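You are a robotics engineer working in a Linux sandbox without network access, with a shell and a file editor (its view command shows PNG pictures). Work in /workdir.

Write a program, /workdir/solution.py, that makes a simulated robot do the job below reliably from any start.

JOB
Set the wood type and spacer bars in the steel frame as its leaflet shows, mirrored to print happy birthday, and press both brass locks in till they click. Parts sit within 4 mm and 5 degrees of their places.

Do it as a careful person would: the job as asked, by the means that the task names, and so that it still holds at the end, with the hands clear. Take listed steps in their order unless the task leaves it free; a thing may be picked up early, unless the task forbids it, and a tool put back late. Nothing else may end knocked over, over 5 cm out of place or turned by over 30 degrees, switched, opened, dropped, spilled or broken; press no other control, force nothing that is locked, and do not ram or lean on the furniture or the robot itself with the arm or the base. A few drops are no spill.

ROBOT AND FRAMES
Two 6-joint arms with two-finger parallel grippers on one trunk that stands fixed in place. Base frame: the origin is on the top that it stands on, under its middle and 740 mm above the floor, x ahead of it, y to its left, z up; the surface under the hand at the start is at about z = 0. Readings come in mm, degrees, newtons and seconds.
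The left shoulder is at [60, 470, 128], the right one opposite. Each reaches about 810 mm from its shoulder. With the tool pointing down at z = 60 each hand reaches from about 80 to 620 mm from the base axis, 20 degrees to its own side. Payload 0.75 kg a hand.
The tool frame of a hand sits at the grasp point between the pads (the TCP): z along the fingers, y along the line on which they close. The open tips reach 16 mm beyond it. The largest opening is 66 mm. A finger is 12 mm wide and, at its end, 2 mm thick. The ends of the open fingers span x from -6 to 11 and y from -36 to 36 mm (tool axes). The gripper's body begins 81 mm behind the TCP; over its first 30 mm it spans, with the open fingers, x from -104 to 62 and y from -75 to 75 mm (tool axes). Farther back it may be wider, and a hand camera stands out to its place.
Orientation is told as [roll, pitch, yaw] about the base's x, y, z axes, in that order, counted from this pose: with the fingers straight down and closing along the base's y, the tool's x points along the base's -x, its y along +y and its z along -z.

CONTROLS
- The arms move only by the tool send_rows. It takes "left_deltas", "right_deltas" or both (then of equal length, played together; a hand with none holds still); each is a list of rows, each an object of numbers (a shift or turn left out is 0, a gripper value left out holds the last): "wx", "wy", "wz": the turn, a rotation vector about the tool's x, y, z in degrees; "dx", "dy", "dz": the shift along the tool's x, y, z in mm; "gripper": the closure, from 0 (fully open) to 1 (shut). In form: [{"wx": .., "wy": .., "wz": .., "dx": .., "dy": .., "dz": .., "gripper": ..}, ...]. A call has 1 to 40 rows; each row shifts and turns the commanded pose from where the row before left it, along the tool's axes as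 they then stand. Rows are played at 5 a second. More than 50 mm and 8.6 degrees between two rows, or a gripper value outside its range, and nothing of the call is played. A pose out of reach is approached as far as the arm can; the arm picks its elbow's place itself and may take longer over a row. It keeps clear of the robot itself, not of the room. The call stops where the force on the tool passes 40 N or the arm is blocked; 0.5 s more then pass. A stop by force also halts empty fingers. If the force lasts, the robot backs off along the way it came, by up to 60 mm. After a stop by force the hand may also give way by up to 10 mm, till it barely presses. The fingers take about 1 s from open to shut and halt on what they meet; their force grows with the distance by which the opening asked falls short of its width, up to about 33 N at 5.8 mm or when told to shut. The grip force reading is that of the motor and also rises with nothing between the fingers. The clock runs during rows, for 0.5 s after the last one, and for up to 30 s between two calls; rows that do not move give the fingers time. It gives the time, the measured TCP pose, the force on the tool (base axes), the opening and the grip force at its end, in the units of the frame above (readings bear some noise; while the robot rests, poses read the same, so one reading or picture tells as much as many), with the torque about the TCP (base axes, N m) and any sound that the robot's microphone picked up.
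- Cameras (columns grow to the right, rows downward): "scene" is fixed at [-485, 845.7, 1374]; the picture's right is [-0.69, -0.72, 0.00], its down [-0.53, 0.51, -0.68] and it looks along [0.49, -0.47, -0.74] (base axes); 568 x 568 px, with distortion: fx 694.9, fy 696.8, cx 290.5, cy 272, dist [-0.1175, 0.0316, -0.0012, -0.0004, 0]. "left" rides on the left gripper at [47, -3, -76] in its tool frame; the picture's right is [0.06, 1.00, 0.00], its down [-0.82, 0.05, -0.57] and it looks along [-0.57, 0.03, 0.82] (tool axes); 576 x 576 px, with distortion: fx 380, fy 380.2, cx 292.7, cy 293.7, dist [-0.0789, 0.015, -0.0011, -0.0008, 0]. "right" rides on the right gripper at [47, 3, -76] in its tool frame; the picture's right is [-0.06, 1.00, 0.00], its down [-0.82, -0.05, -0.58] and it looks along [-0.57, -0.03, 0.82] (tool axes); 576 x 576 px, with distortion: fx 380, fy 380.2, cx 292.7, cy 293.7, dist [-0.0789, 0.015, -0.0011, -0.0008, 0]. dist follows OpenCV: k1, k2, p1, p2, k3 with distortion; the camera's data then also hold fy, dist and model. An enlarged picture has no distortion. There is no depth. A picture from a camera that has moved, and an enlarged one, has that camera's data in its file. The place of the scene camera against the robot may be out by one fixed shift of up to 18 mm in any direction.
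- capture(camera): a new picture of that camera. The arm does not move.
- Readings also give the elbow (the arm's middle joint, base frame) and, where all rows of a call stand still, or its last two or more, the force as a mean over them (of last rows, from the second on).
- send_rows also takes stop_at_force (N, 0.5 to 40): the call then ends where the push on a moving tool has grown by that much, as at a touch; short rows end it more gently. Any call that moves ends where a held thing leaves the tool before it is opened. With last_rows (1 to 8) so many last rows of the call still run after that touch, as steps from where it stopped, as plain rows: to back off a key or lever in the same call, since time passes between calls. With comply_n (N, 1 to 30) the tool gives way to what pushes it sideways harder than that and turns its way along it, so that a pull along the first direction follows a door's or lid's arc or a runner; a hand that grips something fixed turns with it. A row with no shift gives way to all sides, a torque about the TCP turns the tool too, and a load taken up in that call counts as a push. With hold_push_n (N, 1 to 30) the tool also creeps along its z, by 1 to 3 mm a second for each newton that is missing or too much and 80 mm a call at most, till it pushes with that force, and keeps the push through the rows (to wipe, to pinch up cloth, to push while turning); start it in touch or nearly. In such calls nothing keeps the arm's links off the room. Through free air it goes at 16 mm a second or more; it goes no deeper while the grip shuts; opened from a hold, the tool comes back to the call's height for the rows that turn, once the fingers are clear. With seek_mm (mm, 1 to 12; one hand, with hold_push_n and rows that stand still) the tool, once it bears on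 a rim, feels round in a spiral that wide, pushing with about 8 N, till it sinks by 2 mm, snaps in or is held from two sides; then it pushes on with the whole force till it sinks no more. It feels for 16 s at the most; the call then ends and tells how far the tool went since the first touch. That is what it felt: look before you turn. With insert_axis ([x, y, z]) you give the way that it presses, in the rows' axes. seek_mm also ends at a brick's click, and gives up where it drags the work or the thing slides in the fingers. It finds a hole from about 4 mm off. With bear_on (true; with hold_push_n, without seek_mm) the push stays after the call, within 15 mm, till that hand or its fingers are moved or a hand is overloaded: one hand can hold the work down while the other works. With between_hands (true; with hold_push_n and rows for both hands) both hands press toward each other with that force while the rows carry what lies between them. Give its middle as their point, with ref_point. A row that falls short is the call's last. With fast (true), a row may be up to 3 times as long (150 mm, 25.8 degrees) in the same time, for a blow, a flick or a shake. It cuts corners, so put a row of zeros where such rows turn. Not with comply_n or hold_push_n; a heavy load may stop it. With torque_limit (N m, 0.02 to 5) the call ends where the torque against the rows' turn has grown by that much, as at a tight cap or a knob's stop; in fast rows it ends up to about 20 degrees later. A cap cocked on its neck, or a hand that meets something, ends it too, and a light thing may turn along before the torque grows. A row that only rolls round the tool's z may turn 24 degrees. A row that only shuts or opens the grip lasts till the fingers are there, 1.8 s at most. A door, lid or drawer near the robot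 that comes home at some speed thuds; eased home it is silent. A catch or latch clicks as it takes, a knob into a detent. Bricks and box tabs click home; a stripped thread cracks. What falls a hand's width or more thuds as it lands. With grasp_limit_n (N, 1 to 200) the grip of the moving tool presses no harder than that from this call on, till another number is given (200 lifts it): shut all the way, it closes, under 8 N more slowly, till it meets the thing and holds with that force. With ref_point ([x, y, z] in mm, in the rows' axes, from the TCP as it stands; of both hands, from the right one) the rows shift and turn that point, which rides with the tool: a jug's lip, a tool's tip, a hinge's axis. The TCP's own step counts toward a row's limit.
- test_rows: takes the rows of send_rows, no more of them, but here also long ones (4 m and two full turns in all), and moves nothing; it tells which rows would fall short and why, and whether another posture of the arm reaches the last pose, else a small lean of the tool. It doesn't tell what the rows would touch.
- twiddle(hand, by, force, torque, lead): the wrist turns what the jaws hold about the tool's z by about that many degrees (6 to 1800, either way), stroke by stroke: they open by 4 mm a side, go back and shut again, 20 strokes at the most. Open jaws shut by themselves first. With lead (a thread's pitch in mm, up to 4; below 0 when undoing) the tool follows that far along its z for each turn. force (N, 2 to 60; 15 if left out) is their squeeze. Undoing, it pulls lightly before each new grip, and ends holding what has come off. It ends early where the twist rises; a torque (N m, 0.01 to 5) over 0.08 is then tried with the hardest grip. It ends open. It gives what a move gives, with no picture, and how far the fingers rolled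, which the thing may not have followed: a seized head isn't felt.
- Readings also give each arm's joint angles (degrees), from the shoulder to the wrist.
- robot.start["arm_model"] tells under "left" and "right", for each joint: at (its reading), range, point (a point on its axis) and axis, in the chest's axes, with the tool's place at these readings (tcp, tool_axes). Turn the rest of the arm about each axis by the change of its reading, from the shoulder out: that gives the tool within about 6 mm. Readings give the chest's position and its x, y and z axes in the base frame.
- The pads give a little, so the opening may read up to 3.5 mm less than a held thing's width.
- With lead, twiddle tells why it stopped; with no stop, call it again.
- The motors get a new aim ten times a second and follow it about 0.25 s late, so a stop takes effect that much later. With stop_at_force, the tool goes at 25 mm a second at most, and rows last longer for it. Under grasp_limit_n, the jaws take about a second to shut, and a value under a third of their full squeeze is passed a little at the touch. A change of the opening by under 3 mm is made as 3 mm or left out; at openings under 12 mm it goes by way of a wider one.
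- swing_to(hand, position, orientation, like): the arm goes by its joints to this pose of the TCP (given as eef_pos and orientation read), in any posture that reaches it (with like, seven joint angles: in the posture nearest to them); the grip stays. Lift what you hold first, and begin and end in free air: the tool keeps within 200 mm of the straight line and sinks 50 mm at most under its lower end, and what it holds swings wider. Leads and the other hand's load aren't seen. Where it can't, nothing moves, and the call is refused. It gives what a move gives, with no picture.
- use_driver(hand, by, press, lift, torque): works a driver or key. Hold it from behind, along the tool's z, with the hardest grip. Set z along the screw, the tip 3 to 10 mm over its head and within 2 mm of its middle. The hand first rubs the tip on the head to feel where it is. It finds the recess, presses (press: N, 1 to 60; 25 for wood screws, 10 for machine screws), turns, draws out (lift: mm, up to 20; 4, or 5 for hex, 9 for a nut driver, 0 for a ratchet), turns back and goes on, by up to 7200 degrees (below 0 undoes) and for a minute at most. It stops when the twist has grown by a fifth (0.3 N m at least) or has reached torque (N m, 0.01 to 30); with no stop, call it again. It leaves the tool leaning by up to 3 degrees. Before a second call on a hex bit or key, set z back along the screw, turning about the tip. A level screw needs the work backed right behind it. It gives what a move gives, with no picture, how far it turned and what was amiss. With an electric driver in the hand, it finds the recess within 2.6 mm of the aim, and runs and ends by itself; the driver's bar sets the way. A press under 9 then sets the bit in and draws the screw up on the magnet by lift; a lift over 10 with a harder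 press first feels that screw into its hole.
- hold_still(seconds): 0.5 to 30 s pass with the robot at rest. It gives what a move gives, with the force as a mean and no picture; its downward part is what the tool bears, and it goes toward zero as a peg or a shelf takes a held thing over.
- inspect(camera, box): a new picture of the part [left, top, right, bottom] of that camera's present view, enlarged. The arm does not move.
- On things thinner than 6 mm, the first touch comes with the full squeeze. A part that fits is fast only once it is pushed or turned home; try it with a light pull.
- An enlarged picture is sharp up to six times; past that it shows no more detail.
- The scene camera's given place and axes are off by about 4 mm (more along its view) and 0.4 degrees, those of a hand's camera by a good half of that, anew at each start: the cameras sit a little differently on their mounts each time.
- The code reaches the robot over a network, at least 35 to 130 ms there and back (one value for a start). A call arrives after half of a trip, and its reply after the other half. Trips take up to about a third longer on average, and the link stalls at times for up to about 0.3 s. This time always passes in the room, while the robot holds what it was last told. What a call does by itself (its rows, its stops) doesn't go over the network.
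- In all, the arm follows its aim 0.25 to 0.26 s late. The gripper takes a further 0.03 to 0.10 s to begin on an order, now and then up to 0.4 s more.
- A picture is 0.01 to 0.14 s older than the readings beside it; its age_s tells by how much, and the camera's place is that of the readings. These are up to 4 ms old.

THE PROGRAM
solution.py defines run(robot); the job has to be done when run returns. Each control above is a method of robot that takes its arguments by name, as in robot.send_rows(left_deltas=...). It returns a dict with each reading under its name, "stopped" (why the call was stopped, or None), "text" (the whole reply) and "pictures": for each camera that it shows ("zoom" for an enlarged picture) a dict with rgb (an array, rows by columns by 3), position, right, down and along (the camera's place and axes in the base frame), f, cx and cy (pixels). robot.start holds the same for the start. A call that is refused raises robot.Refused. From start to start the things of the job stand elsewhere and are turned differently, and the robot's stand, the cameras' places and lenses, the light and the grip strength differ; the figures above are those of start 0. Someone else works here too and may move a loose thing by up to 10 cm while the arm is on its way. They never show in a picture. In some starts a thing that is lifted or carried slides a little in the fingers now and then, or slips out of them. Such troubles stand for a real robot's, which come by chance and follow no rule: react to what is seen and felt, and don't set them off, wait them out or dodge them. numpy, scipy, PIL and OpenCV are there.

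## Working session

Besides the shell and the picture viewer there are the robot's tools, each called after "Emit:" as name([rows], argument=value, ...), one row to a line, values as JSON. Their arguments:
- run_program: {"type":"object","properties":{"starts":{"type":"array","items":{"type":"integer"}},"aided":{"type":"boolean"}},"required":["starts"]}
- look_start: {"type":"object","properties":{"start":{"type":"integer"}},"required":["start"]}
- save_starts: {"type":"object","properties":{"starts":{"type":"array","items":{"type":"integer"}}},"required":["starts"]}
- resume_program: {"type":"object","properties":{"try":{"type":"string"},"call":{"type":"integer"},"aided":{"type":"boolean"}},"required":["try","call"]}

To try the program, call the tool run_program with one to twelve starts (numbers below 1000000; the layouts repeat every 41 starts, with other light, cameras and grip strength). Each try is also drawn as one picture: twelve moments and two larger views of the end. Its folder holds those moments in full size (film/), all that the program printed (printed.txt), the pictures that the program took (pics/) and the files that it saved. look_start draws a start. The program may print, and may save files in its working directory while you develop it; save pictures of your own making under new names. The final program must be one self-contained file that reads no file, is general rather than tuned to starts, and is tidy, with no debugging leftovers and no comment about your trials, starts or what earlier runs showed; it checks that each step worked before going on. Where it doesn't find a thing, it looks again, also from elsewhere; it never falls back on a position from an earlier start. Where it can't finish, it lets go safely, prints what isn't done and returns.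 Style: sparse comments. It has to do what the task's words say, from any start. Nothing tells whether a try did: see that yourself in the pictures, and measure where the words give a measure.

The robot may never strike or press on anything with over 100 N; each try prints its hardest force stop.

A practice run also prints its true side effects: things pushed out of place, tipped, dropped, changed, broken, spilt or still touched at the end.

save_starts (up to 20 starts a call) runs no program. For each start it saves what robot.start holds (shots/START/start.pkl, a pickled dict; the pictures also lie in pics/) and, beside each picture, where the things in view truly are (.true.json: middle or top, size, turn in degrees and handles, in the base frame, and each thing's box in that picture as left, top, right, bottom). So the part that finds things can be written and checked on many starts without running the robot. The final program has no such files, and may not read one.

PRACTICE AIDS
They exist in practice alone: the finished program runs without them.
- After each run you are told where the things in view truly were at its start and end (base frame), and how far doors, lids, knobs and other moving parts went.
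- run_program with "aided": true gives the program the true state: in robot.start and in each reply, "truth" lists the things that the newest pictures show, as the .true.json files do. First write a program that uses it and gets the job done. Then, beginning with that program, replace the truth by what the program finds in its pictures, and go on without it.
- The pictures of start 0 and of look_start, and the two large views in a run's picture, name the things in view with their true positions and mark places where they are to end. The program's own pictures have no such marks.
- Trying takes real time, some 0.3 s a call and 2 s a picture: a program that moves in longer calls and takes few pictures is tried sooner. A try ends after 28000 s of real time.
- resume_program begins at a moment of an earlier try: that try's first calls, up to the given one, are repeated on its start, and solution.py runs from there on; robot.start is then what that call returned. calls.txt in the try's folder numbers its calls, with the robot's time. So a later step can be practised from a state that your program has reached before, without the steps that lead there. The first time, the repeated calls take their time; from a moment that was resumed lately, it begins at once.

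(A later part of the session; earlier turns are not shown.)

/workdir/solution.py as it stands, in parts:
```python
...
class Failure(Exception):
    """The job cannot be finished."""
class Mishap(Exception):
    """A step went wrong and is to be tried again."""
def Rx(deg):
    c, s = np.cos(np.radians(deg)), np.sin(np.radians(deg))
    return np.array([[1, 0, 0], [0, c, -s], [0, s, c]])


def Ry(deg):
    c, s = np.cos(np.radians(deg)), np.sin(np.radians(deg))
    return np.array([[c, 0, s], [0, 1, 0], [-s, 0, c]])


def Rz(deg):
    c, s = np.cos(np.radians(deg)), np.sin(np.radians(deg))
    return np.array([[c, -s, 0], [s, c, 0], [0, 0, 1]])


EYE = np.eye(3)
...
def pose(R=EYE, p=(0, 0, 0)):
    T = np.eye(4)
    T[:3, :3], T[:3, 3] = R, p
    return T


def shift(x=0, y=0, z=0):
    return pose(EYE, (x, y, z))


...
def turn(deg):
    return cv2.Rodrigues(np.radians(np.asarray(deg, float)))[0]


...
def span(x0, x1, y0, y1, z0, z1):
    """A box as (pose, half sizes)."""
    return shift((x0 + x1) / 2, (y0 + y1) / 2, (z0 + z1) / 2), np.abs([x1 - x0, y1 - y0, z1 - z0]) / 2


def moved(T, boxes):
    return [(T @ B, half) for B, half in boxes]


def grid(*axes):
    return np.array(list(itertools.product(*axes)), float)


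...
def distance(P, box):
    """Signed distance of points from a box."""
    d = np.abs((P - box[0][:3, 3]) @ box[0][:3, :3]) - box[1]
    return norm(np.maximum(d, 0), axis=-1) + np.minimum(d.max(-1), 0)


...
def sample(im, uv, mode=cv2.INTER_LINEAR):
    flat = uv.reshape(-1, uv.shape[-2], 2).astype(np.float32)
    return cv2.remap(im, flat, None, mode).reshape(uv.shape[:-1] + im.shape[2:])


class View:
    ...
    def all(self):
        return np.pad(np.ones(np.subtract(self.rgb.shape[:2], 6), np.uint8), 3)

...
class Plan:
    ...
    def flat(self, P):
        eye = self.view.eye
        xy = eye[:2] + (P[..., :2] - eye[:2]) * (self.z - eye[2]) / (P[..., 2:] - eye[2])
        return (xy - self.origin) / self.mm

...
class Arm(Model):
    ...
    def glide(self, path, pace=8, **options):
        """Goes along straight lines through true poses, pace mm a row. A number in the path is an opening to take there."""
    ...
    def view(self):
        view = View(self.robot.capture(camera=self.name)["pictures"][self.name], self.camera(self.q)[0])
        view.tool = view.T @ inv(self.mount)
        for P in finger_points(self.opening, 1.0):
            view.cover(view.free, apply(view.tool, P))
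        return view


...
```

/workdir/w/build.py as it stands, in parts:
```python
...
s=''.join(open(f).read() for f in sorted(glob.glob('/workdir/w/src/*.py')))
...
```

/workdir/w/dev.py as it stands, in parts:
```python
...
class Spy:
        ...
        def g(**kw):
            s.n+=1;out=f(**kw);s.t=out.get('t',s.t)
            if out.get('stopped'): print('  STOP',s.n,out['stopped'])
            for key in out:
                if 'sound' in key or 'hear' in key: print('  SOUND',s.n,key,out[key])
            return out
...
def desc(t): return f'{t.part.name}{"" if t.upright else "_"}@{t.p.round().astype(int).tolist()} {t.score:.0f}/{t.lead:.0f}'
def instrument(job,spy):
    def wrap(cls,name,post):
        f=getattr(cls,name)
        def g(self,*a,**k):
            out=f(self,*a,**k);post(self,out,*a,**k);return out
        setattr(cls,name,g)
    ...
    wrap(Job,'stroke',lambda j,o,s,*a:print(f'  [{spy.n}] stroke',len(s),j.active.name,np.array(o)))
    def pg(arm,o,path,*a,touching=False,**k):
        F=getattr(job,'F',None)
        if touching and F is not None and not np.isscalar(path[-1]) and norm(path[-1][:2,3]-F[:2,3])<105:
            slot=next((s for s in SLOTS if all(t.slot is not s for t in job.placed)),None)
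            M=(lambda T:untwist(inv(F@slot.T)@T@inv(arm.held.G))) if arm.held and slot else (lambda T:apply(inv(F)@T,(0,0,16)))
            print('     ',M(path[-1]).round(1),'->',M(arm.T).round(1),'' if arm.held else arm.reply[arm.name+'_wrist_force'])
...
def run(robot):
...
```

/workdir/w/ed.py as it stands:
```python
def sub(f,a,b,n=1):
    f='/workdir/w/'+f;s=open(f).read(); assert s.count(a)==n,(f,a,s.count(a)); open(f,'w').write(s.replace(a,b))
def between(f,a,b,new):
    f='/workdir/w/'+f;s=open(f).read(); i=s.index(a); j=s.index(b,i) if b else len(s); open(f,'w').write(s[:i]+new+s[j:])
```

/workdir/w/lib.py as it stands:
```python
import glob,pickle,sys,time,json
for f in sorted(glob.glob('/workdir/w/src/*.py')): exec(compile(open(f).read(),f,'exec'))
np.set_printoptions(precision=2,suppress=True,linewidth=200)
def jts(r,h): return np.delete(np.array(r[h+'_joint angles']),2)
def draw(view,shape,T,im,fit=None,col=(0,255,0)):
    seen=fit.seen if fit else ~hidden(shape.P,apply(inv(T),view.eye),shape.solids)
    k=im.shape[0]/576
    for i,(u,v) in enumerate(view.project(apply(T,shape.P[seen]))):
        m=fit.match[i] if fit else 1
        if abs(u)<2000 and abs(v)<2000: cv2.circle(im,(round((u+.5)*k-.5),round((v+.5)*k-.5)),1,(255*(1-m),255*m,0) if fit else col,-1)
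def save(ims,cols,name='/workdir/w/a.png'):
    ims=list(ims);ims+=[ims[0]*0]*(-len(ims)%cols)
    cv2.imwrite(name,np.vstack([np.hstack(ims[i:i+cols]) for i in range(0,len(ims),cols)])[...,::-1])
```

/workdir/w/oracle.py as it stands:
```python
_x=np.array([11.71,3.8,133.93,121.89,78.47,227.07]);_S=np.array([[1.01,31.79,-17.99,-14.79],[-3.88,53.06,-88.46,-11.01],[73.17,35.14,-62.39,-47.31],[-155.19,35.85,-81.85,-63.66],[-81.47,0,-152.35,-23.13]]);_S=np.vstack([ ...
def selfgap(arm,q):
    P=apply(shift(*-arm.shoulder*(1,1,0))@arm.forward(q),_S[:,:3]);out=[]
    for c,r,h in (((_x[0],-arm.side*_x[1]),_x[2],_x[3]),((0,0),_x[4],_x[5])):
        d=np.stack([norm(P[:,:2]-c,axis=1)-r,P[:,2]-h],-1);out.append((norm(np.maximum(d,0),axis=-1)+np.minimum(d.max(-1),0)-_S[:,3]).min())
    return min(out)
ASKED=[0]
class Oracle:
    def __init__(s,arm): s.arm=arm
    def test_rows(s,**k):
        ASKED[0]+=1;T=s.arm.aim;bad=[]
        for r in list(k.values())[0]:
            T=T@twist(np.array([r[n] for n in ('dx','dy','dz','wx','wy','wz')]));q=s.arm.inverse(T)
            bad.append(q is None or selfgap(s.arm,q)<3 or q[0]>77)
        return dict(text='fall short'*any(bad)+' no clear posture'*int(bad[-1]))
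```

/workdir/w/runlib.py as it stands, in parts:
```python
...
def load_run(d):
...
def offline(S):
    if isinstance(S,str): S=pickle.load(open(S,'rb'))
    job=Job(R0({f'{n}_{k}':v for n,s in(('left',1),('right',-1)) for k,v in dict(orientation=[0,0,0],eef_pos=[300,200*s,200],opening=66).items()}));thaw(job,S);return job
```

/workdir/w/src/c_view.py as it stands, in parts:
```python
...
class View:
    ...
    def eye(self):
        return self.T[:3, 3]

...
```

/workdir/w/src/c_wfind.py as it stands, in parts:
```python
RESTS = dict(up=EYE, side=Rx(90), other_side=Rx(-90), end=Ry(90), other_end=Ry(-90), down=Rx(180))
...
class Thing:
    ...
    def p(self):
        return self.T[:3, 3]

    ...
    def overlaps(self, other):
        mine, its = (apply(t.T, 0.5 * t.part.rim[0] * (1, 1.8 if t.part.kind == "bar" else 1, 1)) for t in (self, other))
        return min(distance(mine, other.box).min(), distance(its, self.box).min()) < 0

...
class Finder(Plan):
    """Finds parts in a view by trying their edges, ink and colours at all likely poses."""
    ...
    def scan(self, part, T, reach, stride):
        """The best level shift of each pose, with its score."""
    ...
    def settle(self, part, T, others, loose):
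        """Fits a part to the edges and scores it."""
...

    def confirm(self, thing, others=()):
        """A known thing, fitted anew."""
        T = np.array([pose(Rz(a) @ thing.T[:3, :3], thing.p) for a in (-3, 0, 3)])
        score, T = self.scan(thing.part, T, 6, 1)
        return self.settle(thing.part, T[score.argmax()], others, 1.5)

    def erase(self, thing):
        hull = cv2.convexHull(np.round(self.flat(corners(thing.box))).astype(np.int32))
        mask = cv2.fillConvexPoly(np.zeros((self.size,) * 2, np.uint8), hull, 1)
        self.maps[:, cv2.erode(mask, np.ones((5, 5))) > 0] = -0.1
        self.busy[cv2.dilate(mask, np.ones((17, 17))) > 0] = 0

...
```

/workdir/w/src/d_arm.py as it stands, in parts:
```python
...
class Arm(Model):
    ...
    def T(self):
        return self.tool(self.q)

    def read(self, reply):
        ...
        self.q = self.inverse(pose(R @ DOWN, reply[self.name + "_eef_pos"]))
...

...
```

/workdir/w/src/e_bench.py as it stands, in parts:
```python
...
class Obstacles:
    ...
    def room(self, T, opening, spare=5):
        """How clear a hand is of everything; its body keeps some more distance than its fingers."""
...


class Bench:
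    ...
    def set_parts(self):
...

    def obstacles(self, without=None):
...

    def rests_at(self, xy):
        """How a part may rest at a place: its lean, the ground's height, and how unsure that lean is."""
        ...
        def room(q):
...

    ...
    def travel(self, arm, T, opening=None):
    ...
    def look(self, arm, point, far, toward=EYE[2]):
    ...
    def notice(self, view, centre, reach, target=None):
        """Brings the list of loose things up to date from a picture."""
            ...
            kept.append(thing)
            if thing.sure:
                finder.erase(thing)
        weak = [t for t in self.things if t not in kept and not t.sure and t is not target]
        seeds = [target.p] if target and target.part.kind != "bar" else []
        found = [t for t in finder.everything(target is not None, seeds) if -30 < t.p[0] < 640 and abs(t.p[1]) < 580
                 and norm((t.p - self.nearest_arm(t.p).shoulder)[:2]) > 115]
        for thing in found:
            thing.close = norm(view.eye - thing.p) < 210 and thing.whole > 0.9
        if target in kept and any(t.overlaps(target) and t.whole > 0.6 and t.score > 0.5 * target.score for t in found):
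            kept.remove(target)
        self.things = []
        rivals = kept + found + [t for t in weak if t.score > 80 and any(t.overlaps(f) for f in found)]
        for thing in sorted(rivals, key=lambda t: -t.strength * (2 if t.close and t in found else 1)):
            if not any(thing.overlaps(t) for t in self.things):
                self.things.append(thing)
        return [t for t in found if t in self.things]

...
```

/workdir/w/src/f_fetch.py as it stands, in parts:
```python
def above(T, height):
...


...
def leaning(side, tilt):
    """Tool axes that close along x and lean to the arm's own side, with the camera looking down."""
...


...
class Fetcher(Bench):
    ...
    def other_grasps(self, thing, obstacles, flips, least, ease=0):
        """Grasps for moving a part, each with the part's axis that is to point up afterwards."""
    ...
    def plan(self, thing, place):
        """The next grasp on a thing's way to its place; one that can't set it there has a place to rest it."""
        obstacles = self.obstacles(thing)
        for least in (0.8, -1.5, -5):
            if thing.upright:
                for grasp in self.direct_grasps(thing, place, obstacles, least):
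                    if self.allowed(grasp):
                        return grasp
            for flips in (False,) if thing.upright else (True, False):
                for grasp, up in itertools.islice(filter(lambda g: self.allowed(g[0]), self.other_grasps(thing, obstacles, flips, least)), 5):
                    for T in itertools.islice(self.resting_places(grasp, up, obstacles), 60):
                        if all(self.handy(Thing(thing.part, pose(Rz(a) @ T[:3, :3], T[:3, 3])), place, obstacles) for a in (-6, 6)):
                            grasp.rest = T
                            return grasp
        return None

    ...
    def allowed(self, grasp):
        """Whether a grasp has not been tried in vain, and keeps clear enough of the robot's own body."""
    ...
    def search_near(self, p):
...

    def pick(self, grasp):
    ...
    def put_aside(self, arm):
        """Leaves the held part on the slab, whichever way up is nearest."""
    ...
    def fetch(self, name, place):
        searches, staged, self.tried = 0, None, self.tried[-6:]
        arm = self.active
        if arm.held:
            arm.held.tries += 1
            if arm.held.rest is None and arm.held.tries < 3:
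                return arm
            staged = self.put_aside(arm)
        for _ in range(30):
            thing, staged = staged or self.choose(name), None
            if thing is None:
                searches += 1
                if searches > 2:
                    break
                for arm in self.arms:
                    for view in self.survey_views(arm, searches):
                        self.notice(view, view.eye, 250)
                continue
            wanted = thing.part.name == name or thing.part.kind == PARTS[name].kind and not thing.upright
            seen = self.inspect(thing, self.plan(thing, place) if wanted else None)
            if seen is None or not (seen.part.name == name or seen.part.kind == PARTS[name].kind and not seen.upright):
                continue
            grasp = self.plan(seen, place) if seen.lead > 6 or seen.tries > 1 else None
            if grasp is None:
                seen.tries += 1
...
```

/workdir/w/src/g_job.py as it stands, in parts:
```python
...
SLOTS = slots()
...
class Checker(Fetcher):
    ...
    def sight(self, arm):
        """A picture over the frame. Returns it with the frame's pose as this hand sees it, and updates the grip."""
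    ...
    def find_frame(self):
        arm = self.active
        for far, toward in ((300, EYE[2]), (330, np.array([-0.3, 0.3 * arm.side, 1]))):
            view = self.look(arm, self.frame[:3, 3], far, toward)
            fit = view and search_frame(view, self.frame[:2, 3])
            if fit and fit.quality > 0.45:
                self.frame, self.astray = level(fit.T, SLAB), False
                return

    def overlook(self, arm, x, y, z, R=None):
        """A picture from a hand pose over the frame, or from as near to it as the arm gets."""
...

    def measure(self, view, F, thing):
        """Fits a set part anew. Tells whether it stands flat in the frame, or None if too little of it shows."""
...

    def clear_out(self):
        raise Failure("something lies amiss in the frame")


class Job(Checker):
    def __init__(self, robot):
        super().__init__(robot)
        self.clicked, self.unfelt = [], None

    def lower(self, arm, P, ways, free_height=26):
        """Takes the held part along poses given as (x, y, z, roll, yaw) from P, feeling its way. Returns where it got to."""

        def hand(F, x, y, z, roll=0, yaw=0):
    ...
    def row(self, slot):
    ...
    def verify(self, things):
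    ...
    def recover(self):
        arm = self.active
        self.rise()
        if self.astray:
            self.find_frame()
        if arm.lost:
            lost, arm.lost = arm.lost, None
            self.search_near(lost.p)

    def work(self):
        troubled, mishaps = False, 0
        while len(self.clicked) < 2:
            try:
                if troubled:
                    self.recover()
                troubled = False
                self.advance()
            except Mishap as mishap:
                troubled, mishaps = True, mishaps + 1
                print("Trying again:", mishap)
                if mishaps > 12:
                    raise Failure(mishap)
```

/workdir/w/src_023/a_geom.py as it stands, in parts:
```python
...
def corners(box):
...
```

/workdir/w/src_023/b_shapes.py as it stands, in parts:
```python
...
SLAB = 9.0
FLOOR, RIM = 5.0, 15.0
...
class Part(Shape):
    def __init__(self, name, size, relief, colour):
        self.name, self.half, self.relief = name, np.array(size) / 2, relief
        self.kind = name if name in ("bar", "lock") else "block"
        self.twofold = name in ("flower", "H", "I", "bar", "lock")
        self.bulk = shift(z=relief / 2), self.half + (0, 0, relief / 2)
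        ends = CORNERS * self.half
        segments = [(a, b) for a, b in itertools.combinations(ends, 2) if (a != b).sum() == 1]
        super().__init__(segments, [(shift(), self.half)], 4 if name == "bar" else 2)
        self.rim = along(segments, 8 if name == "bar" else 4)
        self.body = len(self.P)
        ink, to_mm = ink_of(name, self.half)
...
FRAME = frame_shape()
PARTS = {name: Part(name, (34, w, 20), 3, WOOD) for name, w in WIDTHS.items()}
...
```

View /workdir/runs/025_start1/film.png

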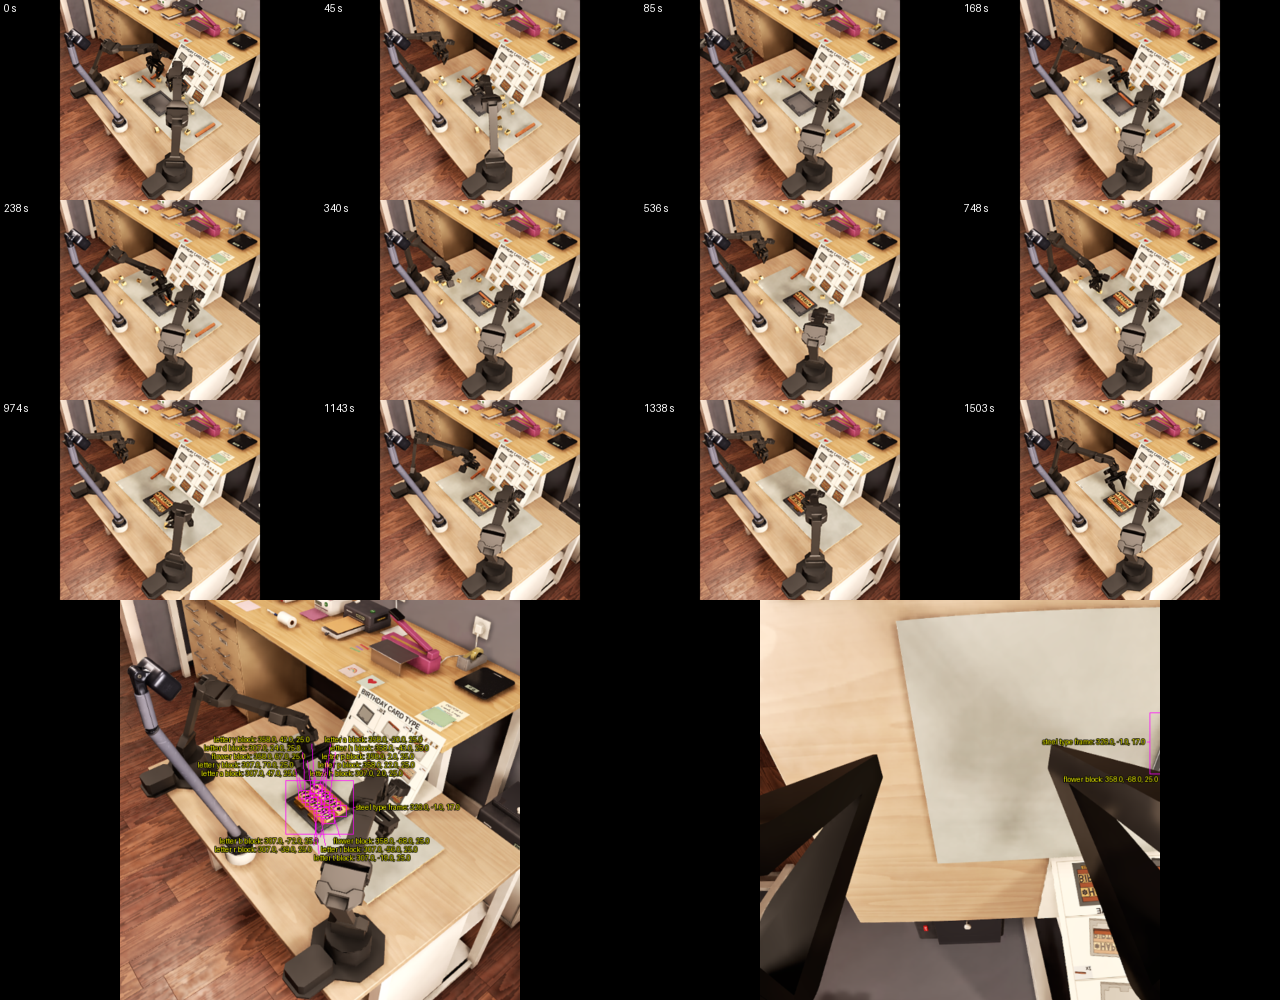

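```bash
cd /workdir/w
cat > t_x.py <<'E'
exec(open('runlib.py').read())
exec(open('oracle.py').read()) if 0 else None
V,_=load_run('../runs/025_start1')
ks=sorted(V)
for n in (518,529,540,479,507):
    v=V[n];job=offline(v.state);job.allowed=lambda g:True
    t=min(job.things,key=lambda t:norm(t.p[:2]-v.eye[:2]))
    f=job.notice(v,t.p,100,t);t=[x for x in f if x.overlaps(t)][0]
    print(n,desc(t),t.p,t.T[2,:3],'bottom',corners(t.box)[:,2].min())
    ob=job.obstacles(t)
    for least in (0.8,-1.5,-5):
        L=list(job.other_grasps(t,ob,True,least));print(least,len(L),[(round(np.degrees(np.arcsin(g.T[2,0]))),round(ob.room(g.T,g.opening),1)) for g,_ in L[:6]])
E
python3 t_x.py
```

```text
518 lock_@[276, -192, 13] 337/62 [ 276.25 -191.58   13.29] [-1.    0.    0.01] bottom 6.656186643108456
0.8 0 []
-1.5 4 [(39, np.float64(0.1)), (34, np.float64(0.2)), (-49, np.float64(0.4)), (-44, np.float64(0.3))]
-5 5 [(39, np.float64(0.1)), (34, np.float64(0.2)), (44, np.float64(-2.3)), (-49, np.float64(0.4)), (-44, np.float64(0.3))]
529 lock_@[277, -190, 14] 336/62 [ 276.98 -190.12   13.79] [-1.    0.    0.01] bottom 7.066338106126789
0.8 0 []
-1.5 4 [(39, np.float64(0.4)), (34, np.float64(0.5)), (-49, np.float64(0.8)), (-44, np.float64(0.7))]
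-5 5 [(39, np.float64(0.4)), (34, np.float64(0.5)), (44, np.float64(-1.9)), (-49, np.float64(0.8)), (-44, np.float64(0.7))]
540 lock_@[278, -191, 14] 336/63 [ 277.5  -190.55   13.79] [-1.    0.    0.01] bottom 7.1161680427816325
0.8 2 [(-49, np.float64(0.9)), (-44, np.float64(0.8))]
-1.5 5 [(39, np.float64(0.5)), (34, np.float64(0.6)), (44, np.float64(-1.4)), (-49, np.float64(0.9)), (-44, np.float64(0.8))]
-5 5 [(39, np.float64(0.5)), (34, np.float64(0.6)), (44, np.float64(-1.4)), (-49, np.float64(0.9)), (-44, np.float64(0.8))]
479 lock_@[277, 185, 14] 239/63 [277.33 184.93  14.3 ] [-1.    0.01  0.01] bottom 7.55785087407715
0.8 5 [(39, np.float64(0.9)), (34, np.float64(1.0)), (-49, np.float64(1.2)), (-44, np.float64(1.2)), (-54, np.float64(1.3))]
-1.5 5 [(39, np.float64(0.9)), (34, np.float64(1.0)), (-49, np.float64(1.2)), (-44, np.float64(1.2)), (-54, np.float64(1.3))]
-5 6 [(39, np.float64(0.9)), (34, np.float64(1.0)), (44, np.float64(-1.8)), (-49, np.float64(1.2)), (-44, np.float64(1.2)), (-54, np.float64(1.3))]
507 lock_@[336, -188, 14] 193/58 [ 336.3  -187.59   13.75] [-1. -0.  0.] bottom 7.204646800080423
0.8 0 []
-1.5 1 [(-45, np.float64(-1.4))]
-5 1 [(-45, np.float64(-1.4))]
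```

```bash
cd /workdir/w; cat > e1.py <<'E'
from ed import *
sub('src/e_bench.py','''            thing.close = norm(view.eye - thing.p) < 210 and thing.whole > 0.9
''','''            ray = view.eye - thing.p
            sunk = min(ground for _, ground, _ in self.rests_at(thing.p)) - corners(thing.box)[:, 2].min() - 0.7
            thing.T = shift(*ray / ray[2] * np.clip(sunk, 0, 3)) @ thing.T
            thing.close = norm(ray) < 210 and thing.whole > 0.9
''')
sub('src/f_fetch.py','''                for grasp, up in itertools.islice(filter(lambda g: self.allowed(g[0]), self.other_grasps(thing, obstacles, flips, least)), 5):
''','''                grasps = self.other_grasps(thing, obstacles, flips, least - 0.8 * flips)
                for grasp, up in itertools.islice(filter(lambda g: self.allowed(g[0]), grasps), 5):
''')
between('src/f_fetch.py','''        arm = self.active
        if arm.held:
            arm.held.tries''','''        for _ in range(30):''','')
sub('src/c_wfind.py','''    def confirm(self, thing''','''    def fallen(self, part, uv, drop):
        """The best pose of a part that came to rest anyhow near a point of the plan; drop sets poses down on the ground."""
        if part.kind == "bar":
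            T = [pose(Rz(a) @ Rx(b) @ Ry(c)) @ shift(y=d) for a, b, c, d in grid(range(0, 180, 4), (-7, 0, 7), (-25, 0, 25), range(-72, 73, 24))]
        else:
            leans = [EYE] + [turn(a * Rz(d)[:, 0]) for a in (20, 38) for d in range(0, 360, 45)]
            T = [pose(lean @ Rz(a) @ rest) for lean in leans for a in range(0, 360, 15) for rest in RESTS.values()]
        T = shift(*self.origin + uv, self.z) @ np.array(T)
        nods = np.array([pose(turn(a)) for a in np.vstack([[0, 0, 0], EYE, -EYE]) * (2.5 if part.kind == "bar" else 7)])
        for reach, stride, keep in ((14, 2, 60), (4, 1, 30), (3, 1, 12)):
            score, T = map(np.concatenate, zip(*[self.scan(part, drop(T[i:i + 200]), reach, stride) for i in range(0, len(T), 200)]))
            best = T[np.argsort(-score - 8 * (np.abs(T[:, 2, :3]).max(1) > 0.997))[:keep]]
            T = (best[:, None] @ nods).reshape(-1, 4, 4)
        return max((self.settle(part, T, (), 4.0) for T in drop(best)), key=lambda t: t.score)

    def confirm(self, thing''')
sub('src/c_wfind.py','''    def erase(self, thing):
        hull = cv2.convexHull(np.round(self.flat(corners(thing.box))).astype(np.int32))
        mask = cv2.fillConvexPoly(np.zeros((self.size,) * 2, np.uint8), hull, 1)
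''','''    def outline(self, box):
        hull = cv2.convexHull(np.round(self.flat(corners(box))).astype(np.int32))
        return cv2.fillConvexPoly(np.zeros((self.size,) * 2, np.uint8), hull, 1)

    def erase(self, thing):
        mask = self.outline(thing.box)
''')
sub('src/b_shapes.py','''        self.name, self.half, self.relief = name, np.array(size) / 2, relief
''','''        self.name, self.half, self.colour = name, np.array(size) / 2, colour
''')
between('src/g_job.py','''    def clear_out(self):''','''class Job(''','''    def stray_in(self, view, F, part, near=None):
        """A part that lies anyhow in or on the frame, sought where its colour shows and no known thing accounts for that."""
        finder = Finder(view, F[:2, 3], 200, None)
        heights = np.full((finder.size,) * 2, SLAB, np.float32)
        for B, half in sorted(moved(self.frame, FRAME.solids) + self.set_parts(), key=lambda b: b[0][2, 3] + b[1][2]):
            top = corners((B, half - (1.5, 1.5, 0)))
            cv2.fillConvexPoly(heights, cv2.convexHull(np.round(top[:, :2] - finder.origin).astype(np.int32)), top[:, 2].max())

        def drop(T):
            ray = (T[:, :3, 3] - view.eye) / (T[:, 2:3, 3] - view.eye[2])
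            middles = view.eye + ray[:, None] * (np.arange(SLAB + 6, SLAB + 60, 2)[:, None] - view.eye[2])
            P = middles[:, :, None] + (part.rim[0][::2] @ T[:, :3, :3].transpose(0, 2, 1))[:, None]
            free = (P[..., 2] > sample(heights, P[..., :2] - finder.origin, cv2.INTER_NEAREST) - 1.5).all(2)
            T = T.copy()
            T[:, :3, 3] = middles[np.arange(len(T)), free.argmax(1)]
            return T

        if near is None:
            patch = (finder.maps[part.colour] > 0.1) * finder.outline(moved(F, [span(-112, 112, -128, 128, 0, RIM)])[0])
            sound = [Thing(t.part, F @ t.T) for t in self.placed if t.part.kind == part.kind and self.measure(view, F, t) is not False]
            for thing in sound + self.things:
                patch[cv2.dilate(finder.outline(thing.box), np.ones((5, 5))) > 0] = 0
            patch, seeds = cv2.GaussianBlur(patch.astype(np.float32), (0, 0), 7), []
            while patch.max() > 0.15 and len(seeds) < 4:
                seeds.append(np.array(np.unravel_index(patch.argmax(), patch.shape)[::-1]))
                cv2.circle(patch, seeds[-1].tolist(), 20, 0, -1)
        else:
            seeds = [np.round(finder.flat(near))]
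        found = [finder.fallen(part, uv, drop) for uv in seeds]
        return max((t for t in found if t.strength > 0.4), key=lambda t: t.score, default=None)

    def find_stray(self, part):
        arm = self.active
        stray = self.stray_in(*self.overlook(arm, -5, 0, 150), part)
        if stray is None and self.look(arm, self.frame[:3, 3], 260, np.array([-0.35, 0.2 * arm.side, 1])):
            stray = self.stray_in(*self.sight(arm), part)
        return stray

    def lifting(self, thing):
        obstacles = self.obstacles(thing)
        grasps = (grasp for least in (0.8, -1.5, -4) for grasp, _ in self.other_grasps(thing, obstacles, False, least))
        return next(filter(self.allowed, grasps), None)

    def clear_out(self):
        """Takes one step toward a frame that holds nothing but well set parts."""
        if self.missing:
            stray = self.find_stray(self.missing[-1])
            self.missing.pop()
            if stray:
                self.things.append(stray)
                self.strays.append(stray)
        else:
            stray = next((t for t in self.strays[::-1] if self.lifting(t)), None)
            if stray is None:
                raise Failure(f"the {self.strays[-1].part.name} lies amiss in the frame and cannot be gripped")
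            grasp = self.lifting(stray)
            self.travel(grasp.arm, above(grasp.T, 60), 66)
            seen = self.stray_in(*self.sight(grasp.arm), stray.part, stray.p)
            self.strays.remove(stray)
            self.missing.append(stray.part)
            if seen and seen.overlaps(stray):
                stray.T = seen.T
                grasp = self.lifting(stray)
            try:
                taken = seen and grasp and self.pick(grasp)
            finally:
                self.things = [t for t in self.things if t is not stray]
            if not taken:
                raise Mishap(f"the stray {stray.part.name} was not caught")
            self.missing.pop()
            grasp.tries = 3
            self.put_aside(grasp.arm)
        if not self.missing and not self.strays and self.placed:
            self.verify([t for t in self.row(self.placed[-1].slot) if t.part.kind != "bar"])


''')
between('src/g_job.py','''        if arm.lost:
            lost''','''    def work(''','''        if arm.held:
            arm.held.tries += 1
            if arm.held.rest is not None or arm.held.tries > 1:
                self.put_aside(arm)
                self.verify([t for t in self.placed[-8:] if t.part.kind == "block"])
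        if arm.lost:
            lost, arm.lost, known = arm.lost, None, list(self.things)
            self.missing.append(lost.part)
            self.search_near(lost.p)
            new = [t for t in self.things if t.part.kind == lost.part.kind and t.strength > 0.6 and not any(t.overlaps(k) for k in known)]
            if new and distance(lost.p, moved(self.frame, [span(-82, 82, -98, 98, 0, 300)])[0]) > 25:
                self.missing.pop()

''')
E
python3 e1.py; grep -n "relief" src/*.py | head; grep "== step 1[0-4]" ../runs/023_start2/log.txt
cat > cfg.py <<'E'
RESUME='/workdir/runs/023_start2/state12.pkl';UNTIL=0;QUIET=False
def EXTRA(job,spy):
    global UNTIL
    UNTIL=99
    rng=np.random.default_rng(1)
    for k in range(6):
      try:
        name=['T','A','bar','H','Y','D'][k]
        arm=job.fetch(name,job.frame@next(s for s in SLOTS[12:] if s.part.name==name).T)
        x,y=rng.uniform(-75,60),rng.uniform(-80,80)
        T=job.frame@pose(Rz(rng.uniform(-40,40))@Ry(rng.uniform(-12,12))@leaning(arm.side,rng.uniform(10,35)),(x,y,rng.uniform(60,85)))
        job.travel(arm,T);print('DROP',name,round(x),round(y),spy.n)
        arm.lost,arm.held=Thing(arm.held.part,arm.T@inv(arm.held.G)),None
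        arm.glide([66,arm.T])
        job.recover()
        for _ in range(8):
            if job.missing or job.strays:
                try: job.clear_out()
                except Mishap as m: print('Mishap',m);job.recover()
                print('   missing',[p.name for p in job.missing],'strays',[(desc(t),t.T[2,:3].round(2)) for t in job.strays],'placed',len(job.placed))
      except Mishap as m: print('MISHAP',m);job.recover()
E
python3 - <<'E'
import sys;sys.path.insert(0,'/workdir/w')
from ed import *
sub('dev.py',"    def pg(arm","    wrap(Job,'stray_in',lambda j,o,v,F,p,*a:print(f'  [{spy.n}] stray_in',p.name,o and (desc(o),o.T[2,:3].round(2),round(o.quality,2))))\n    def pg(arm")
E
python3 build.py dev.py cfg.py; python3 -c "
exec(open('/workdir/solution.py').read())"
```

```text
src/b_shapes.py:63:    def __init__(self, name, size, relief, colour):
src/b_shapes.py:67:        self.bulk = shift(z=relief / 2), self.half + (0, 0, relief / 2)
src/b_shapes.py:74:        top = self.half[2] + relief
src/b_shapes.py:89:        for area, z, kind, least in ((ink, top, INK, 9), (1 - ink, top - relief / 3, colour, 11)) if ink.any() else ():
src/b_shapes.py:92:            while depth.max() >= min(least, 1.2 * 8 * relief + 1):
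== step 10 call 247 t 596.4 cpu 127
== step 11 call 264 t 637.5 cpu 132
== step 12 call 279 t 676.2 cpu 135
== step 13 call 299 t 715.3 cpu 141
== step 14 call 365 t 875.0 cpu 161
```

```bash
cd /workdir/w; cat > t_x.py <<'E'
exec(open('runlib.py').read())
ims=[]
for s,n,name in((25,339,'I'),(1,460,'bar'),(3,464,'bar'),(16,433,'bar'),(2,448,'H'),(2,566,'lock')):
    V,_=load_run(f'../runs/023_start{s}')
    v=V[n];job=offline(v.state);arm=job.active;arm.view=lambda:v
    if s!=2: job.placed.pop()
    _,F=job.sight(arm);t0=time.time()
    t=job.stray_in(v,F,PARTS[name]);print(s,n,t and (desc(t),t.T[2,:3],t.quality),time.time()-t0)
    im=v.rgb.copy()
    if t: draw(v,t.part,t.T,im)
    ims.append(im)
save(ims,3)
E
python3 t_x.py
```

```text
25 339 ('I_@[300, -41, 21] 140/0', array([-0.1 ,  0.99,  0.03]), np.float64(0.699117879240474)) 1.461834192276001
1 460 ('bar@[280, -9, 35] 440/0', array([-0.01, -0.02,  1.  ]), np.float64(0.8092703650528488)) 2.3595094680786133
3 464 ('bar@[277, 40, 45] 430/0', array([ 0.01, -0.03,  1.  ]), np.float64(0.8779597538905147)) 2.670321226119995
16 433 ('bar@[285, -117, 30] 405/0', array([-0.08,  0.04,  1.  ]), np.float64(0.6611745250674606)) 3.7253780364990234
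2 448 None 1.3305177688598633
2 566 None 0.15574145317077637
```

View /workdir/w/a.png

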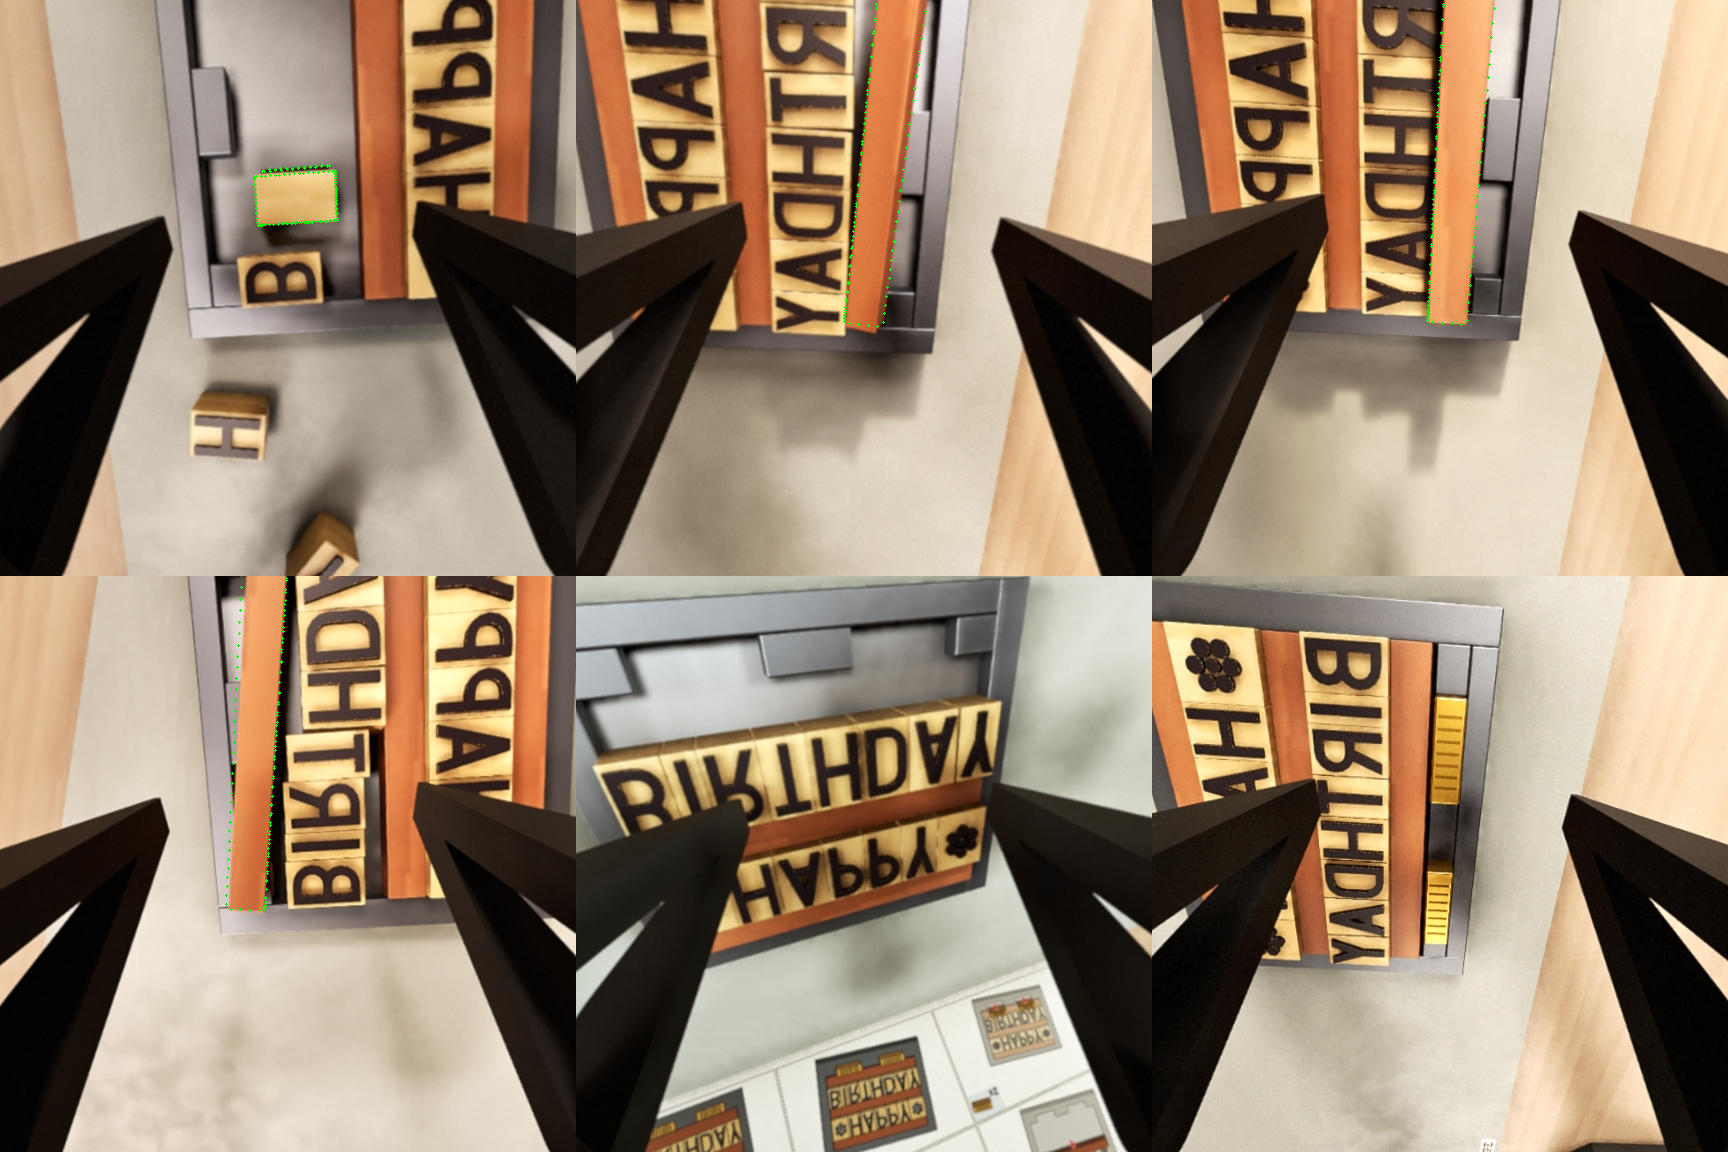

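Emit:
resume_program(try="runs/023_start2", call=279)

```text
start 2: the program ran to its end; ended at 1235 s after 220 calls; force stops 0; side effects: none; picture: runs/026_start2/film.png
truly, at the start (base frame, mm): steel type frame middle [325.0, 50.0, 17.0], turned -90.0 degrees; flower block middle [476.0, 151.0, 21.0], turned 120.0 degrees; letter h block middle [159.0, -131.0, 11.0], turned -161.0 degrees; letter a block middle [74.0, 222.0, 12.0], turned 3.0 degrees; letter p block middle [339.0, -178.0, 21.0], turned -101.0 degrees; letter p block middle [234.0, 432.0, 21.0], turned -66.0 degrees; letter y block middle [230.0, -95.0, 21.0], turned -5.0 degrees; flower block middle [500.0, 237.0, 21.0], turned -168.0 degrees; letter b block middle [237.0, -328.0, 21.0], turned -143.0 degrees; letter i block middle [425.0, 430.0, 21.0], turned -175.0 degrees; letter r block middle [408.0, -329.0, 21.0], turned 130.0 degrees; letter t block middle [193.0, 371.0, 21.0], turned 132.0 degrees; letter h block middle [339.0, -259.0, 21.0], turned -81.0 degrees; letter d block middle [243.0, 314.0, 21.0], turned 148.0 degrees; letter a block middle [306.0, -338.0, 21.0], turned 110.0 degrees; letter y block middle [342.0, 204.0, 21.0], turned 50.0 degrees
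truly, at the end (base frame, mm): steel type frame middle [325.0, 49.0, 17.0], turned -90.0 degrees; flower block middle [358.0, -18.0, 25.0], turned 90.0 degrees; letter h block middle [225.0, 210.0, 26.0], turned 30.0 degrees; letter a block middle [400.0, 235.0, 21.0], turned -30.0 degrees; letter p block middle [358.0, 72.0, 25.0], turned -90.0 degrees; letter p block middle [358.0, 52.0, 25.0], turned -90.0 degrees; letter y block middle [384.0, -79.0, 21.0], turned 175.0 degrees; flower block middle [358.0, 116.0, 25.0], turned 90.0 degrees; letter b block middle [288.0, -21.0, 25.0], turned -92.0 degrees; letter i block middle [288.0, -4.0, 25.0], turned -92.0 degrees; letter r block middle [297.0, 12.0, 25.0], turned -93.0 degrees; letter t block middle [299.0, 233.0, 21.0], turned -134.0 degrees; letter h block middle [358.0, 7.0, 25.0], turned 90.0 degrees; letter d block middle [274.0, -183.0, 26.0], turned 140.0 degrees; letter a block middle [358.0, 30.0, 25.0], turned -90.0 degrees; letter y block middle [358.0, 92.0, 25.0], turned -90.0 degrees
28.2  47.6   9.    0.1   0.   -0.3] None
  [441] stray_in H ('H_@[272, 17, 37] 141/0', array([ 0.8, -0. ,  0.6]), np.float64(0.61))
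  [446] pick left True open 21.2/22.0 tilt 34 q [ 51.  47.  45.  32. 110.  58.] 
  [453] sight F [327.6  47.9   8.9  -0.   -0.   -0.3] None
      meas R True [-9.6  0.4 -0.7] q0.68
   missing [] strays [] placed 12
  [456] inspect Y@[232, -94, 19] 186/74 -> Y@[231, -96, 22] 192/77
  [459] pick right True open 32.8/34.0 tilt 25 q [54. 21. 90. 25. 81. 56.] 
MISHAP no clear way for the arm
  [462] inspect D@[246, 313, 19] 145/35 -> D@[247, 312, 20] 237/95
  [466] pick left True open 32.8/34.0 tilt 25 q [ 36.   2. 118.   5.  86.   6.] 
DROP D -5 -61 467
  SOUND 472 heard thud
  [473] sight F [328.2  47.8   9.    0.   -0.   -0.3] G [-0.  0. -0.] pad [0.  2.8 5.5] q0.24
      meas P True [-0.3  0.4  2.2] q0.62
      meas B False [-11.2   0.2  -0.2] q0.64
      meas R True [-9.6  0.6 -0.3] q0.68
  [473] stray_in D ('D_@[321, -19, 49] 121/0', array([-0.8,  0.6, -0. ]), np.float64(0.58))
   missing [] strays [('D_@[321, -19, 49] 121/0', array([-0.8,  0.6, -0. ]))] placed 12
  [475] sight F [328.2  47.9   8.3   0.2   0.3   0.1] G [-0.  0. -0.] pad [0.  2.8 5.5] q0.16
  [475] stray_in D ('D_@[320, -20, 46] 62/0', array([ 0.8, -0.6, -0.2]), np.float64(0.45))
Mishap the Y slipped out of the hand
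   missing ['D', 'Y'] strays [] placed 12
  [482] sight F [328.   47.6   9.1   0.   -0.1  -0.4] None
      meas B False [-11.2   0.2  -0.2] q0.64
      meas R True [-9.9  1.3 -3.4] q0.69
  [482] stray_in Y ('Y_@[316, -19, 49] 97/0', array([ 0.8, -0.5, -0. ]), np.float64(0.51))
   missing ['D'] strays [('Y_@[316, -19, 49] 97/0', array([ 0.8, -0.5, -0. ]))] placed 12
  [484] sight F [327.7  47.7   9.2  -0.   -0.   -0.3] None
      meas B False [-11.2   0.2  -0.2] q0.64
      meas R True [-10.    1.2  -3.5] q0.69
  [484] stray_in D None
  [487] sight F [328.6  47.9   8.4   0.2   0.2  -0.2] None
      meas flower True [-0.8  2.2  0.1] q0.57
      meas R True [-10.9   1.5  -3.3] q0.68
  [487] stray_in D None
   missing [] strays [('Y_@[316, -19, 49] 97/0', array([ 0.8, -0.5, -0. ]))] placed 12
  [489] sight F [327.   47.9   9.4  -0.1  -0.   -0.2] None
  [489] stray_in Y ('Y_@[315, -21, 45] 58/0', array([-0.9, -0.5,  0.1]), np.float64(0.44))
  [492] pick right True open 20.8/20.0 tilt -5 q [ 72.  22.  86. -28.  60.  -3.] 
  [499] sight F [328.   47.6   9.2  -0.   -0.1  -0.3] None
      meas R True [-9.8  1.1 -2.3] q0.66
   missing [] strays [] placed 12
```

```bash
cd /workdir; grep -v "sight F\|meas R True" runs/026_start2/printed.txt | head -75 | cut -c1-170; cd w; cat > t_x.py <<'E'
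exec(open('runlib.py').read())
import re
d=sys.argv[1]
V,_=load_run(d)
ims=[]
for l in open(d+'/printed.txt'):
    m=re.match(r'\s+\[(\d+)\] stray_in (\w+)',l)
    if not m: continue
    n,name=int(m[1]),m[2];v=V[n];im=v.rgb.copy()
    nxt=[k for k in V if k>n]
    job=offline(v.state);arm=job.active;arm.view=lambda:v;arm.held=None
    _,F=job.sight(arm)
    t=job.stray_in(v,F,PARTS[name],job.strays[-1].p if job.strays and not job.missing else None)
    if t: draw(v,t.part,t.T,im)
    cv2.putText(im,f'{n} {t and desc(t)}',(5,560),0,.7,(255,0,255),2)
    ims.append(cv2.resize(im,(400,400),interpolation=cv2.INTER_AREA))
save(ims[:20],4)
E
cp t_x.py t_stray.py; python3 t_stray.py ../runs/026_start2
```

```text
== step 12 call 279 t 676.3 cpu 1
  [284] inspect T@[197, 369, 18] 198/79 -> T@[198, 370, 20] 187/75
  [288] pick left True open 32.8/34.0 tilt 25 q [ 38. -12. 133.  -0.  84.  -7.] 
DROP T -6 72 290
  [296] stray_in T ('T_@[281, 100, 26] 147/0', array([-0. ,  1. ,  0.2]), np.float64(0.67))
   missing [] strays [('T_@[281, 100, 26] 147/0', array([-0. ,  1. ,  0.2]))] placed 12
  [298] stray_in T ('T_@[284, 98, 25] 140/0', array([ 0.1,  1. , -0.2]), np.float64(0.67))
  [304] pick left True open 33.0/34.0 tilt -12 q [ 58.   9. 104.   1.  55.  33.] 
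   missing [] strays [] placed 12
  [316] inspect A@[78, 223, 9] 144/58 -> A@[79, 223, 10] 227/91
  [321] pick left True open 32.8/34.0 tilt 15 q [ 71. -13. 134.  19.  64.  69.] rest [403.6 233.3  19. ]
  [329] inspect A@[404, 233, 19] 227/0 -> A@[403, 233, 19] 216/86
  [332] pick left True open 32.8/34.0 tilt 25 q [ 26.   3. 117.  24.  42. 135.] 
DROP A 37 -15 333
      meas A False [-0.2  0.6  0.1] q0.72
  [338] stray_in A ('A@[371, 23, 48] 245/0', array([ 0., -0.,  1.]), np.float64(0.79))
   missing [] strays [('A@[371, 23, 48] 245/0', array([ 0., -0.,  1.]))] placed 12
  [340] stray_in A ('A@[371, 23, 46] 239/0', array([-0.,  0.,  1.]), np.float64(0.74))
  [343] pick left True open 33.0/34.0 tilt 0 q [ 54.  42.  47.   3.  94. -30.] 
   missing [] strays [] placed 12
  [353] inspect bar@[317, -220, 15] 488/195 -> bar@[314, -247, 19] 431/172
  [357] pick right True open 15.8/17.0 tilt 26 q [ 18.  -8. 131.  35.  52.  92.] 
MISHAP no clear way for the arm
  STOP 358 stopped in row 8 (right hand): the held thing left the tool; the commanded pose is now the measured one
  [361] inspect T_@[304, 233, 18] 147/0 -> T_@[305, 230, 19] 112/45
  [365] pick left True open 32.8/34.0 tilt -1 q [ 42.   1. 115.   4.  64.  -0.] rest [303.6 233.3  18.5]
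  [372] inspect T_@[304, 233, 18] 112/0 -> T_@[304, 232, 19] 84/34
  [376] pick left True open 32.8/34.0 tilt 36 q [ 64.  -2. 129. -41.  57. -72.] rest [303.6 233.3  19. ]
  [383] inspect T@[304, 233, 19] 84/0 -> T@[302, 231, 20] 183/73
  [385] inspect T_@[403, 130, 18] 44/10 -> None
  [390] inspect I_@[152, -120, 7] 67/17 -> B_@[160, -129, 11] 69/28
  [396] pick right True open 32.8/34.0 tilt 37 q [59. 23. 95. 27. 91. 37.] rest [ 303.6 -166.7   19. ]
  [404] inspect B@[304, -167, 19] 69/0 -> H_@[308, -165, 25] 108/9
  [409] pick right True open 32.8/34.0 tilt 40 q [ 41.  35.  73.  21. 106.  28.] rest [ 303.6 -166.7   20. ]
  [416] inspect H_@[304, -167, 20] 108/0 -> H_@[304, -169, 20] 93/37
  [422] pick right True open 32.8/34.0 tilt 35 q [ 35.  -0. 127.  49.  40.  95.] rest [ 303.6 -166.7   19. ]
  [429] inspect H@[304, -167, 19] 93/0 -> H@[304, -171, 21] 235/94
  [432] pick right True open 32.8/34.0 tilt 19 q [ 56.  20.  90.  -7.  85. -29.] 
DROP H -48 -38 433
  [439] stray_in H ('H_@[274, 18, 35] 124/0', array([ 0.9,  0. , -0.3]), np.float64(0.65))
   missing [] strays [('H_@[274, 18, 35] 124/0', array([ 0.9,  0. , -0.3]))] placed 12
  [441] stray_in H ('H_@[272, 17, 37] 141/0', array([ 0.8, -0. ,  0.6]), np.float64(0.61))
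  [446] pick left True open 21.2/22.0 tilt 34 q [ 51.  47.  45.  32. 110.  58.] 
   missing [] strays [] placed 12
  [456] inspect Y@[232, -94, 19] 186/74 -> Y@[231, -96, 22] 192/77
  [459] pick right True open 32.8/34.0 tilt 25 q [54. 21. 90. 25. 81. 56.] 
MISHAP no clear way for the arm
  [462] inspect D@[246, 313, 19] 145/35 -> D@[247, 312, 20] 237/95
  [466] pick left True open 32.8/34.0 tilt 25 q [ 36.   2. 118.   5.  86.   6.] 
DROP D -5 -61 467
  SOUND 472 heard thud
      meas P True [-0.3  0.4  2.2] q0.62
      meas B False [-11.2   0.2  -0.2] q0.64
  [473] stray_in D ('D_@[321, -19, 49] 121/0', array([-0.8,  0.6, -0. ]), np.float64(0.58))
   missing [] strays [('D_@[321, -19, 49] 121/0', array([-0.8,  0.6, -0. ]))] placed 12
  [475] stray_in D ('D_@[320, -20, 46] 62/0', array([ 0.8, -0.6, -0.2]), np.float64(0.45))
Mishap the Y slipped out of the hand
   missing ['D', 'Y'] strays [] placed 12
      meas B False [-11.2   0.2  -0.2] q0.64
  [482] stray_in Y ('Y_@[316, -19, 49] 97/0', array([ 0.8, -0.5, -0. ]), np.float64(0.51))
   missing ['D'] strays [('Y_@[316, -19, 49] 97/0', array([ 0.8, -0.5, -0. ]))] placed 12
      meas B False [-11.2   0.2  -0.2] q0.64
  [484] stray_in D None
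      meas flower True [-0.8  2.2  0.1] q0.57
  [487] stray_in D None
   missing [] strays [('Y_@[316, -19, 49] 97/0', array([ 0.8, -0.5, -0. ]))] placed 12
  [489] stray_in Y ('Y_@[315, -21, 45] 58/0', array([-0.9, -0.5,  0.1]), np.float64(0.44))
  [492] pick right True open 20.8/20.0 tilt -5 q [ 72.  22.  86. -28.  60.  -3.] 
   missing [] strays [] placed 12
```

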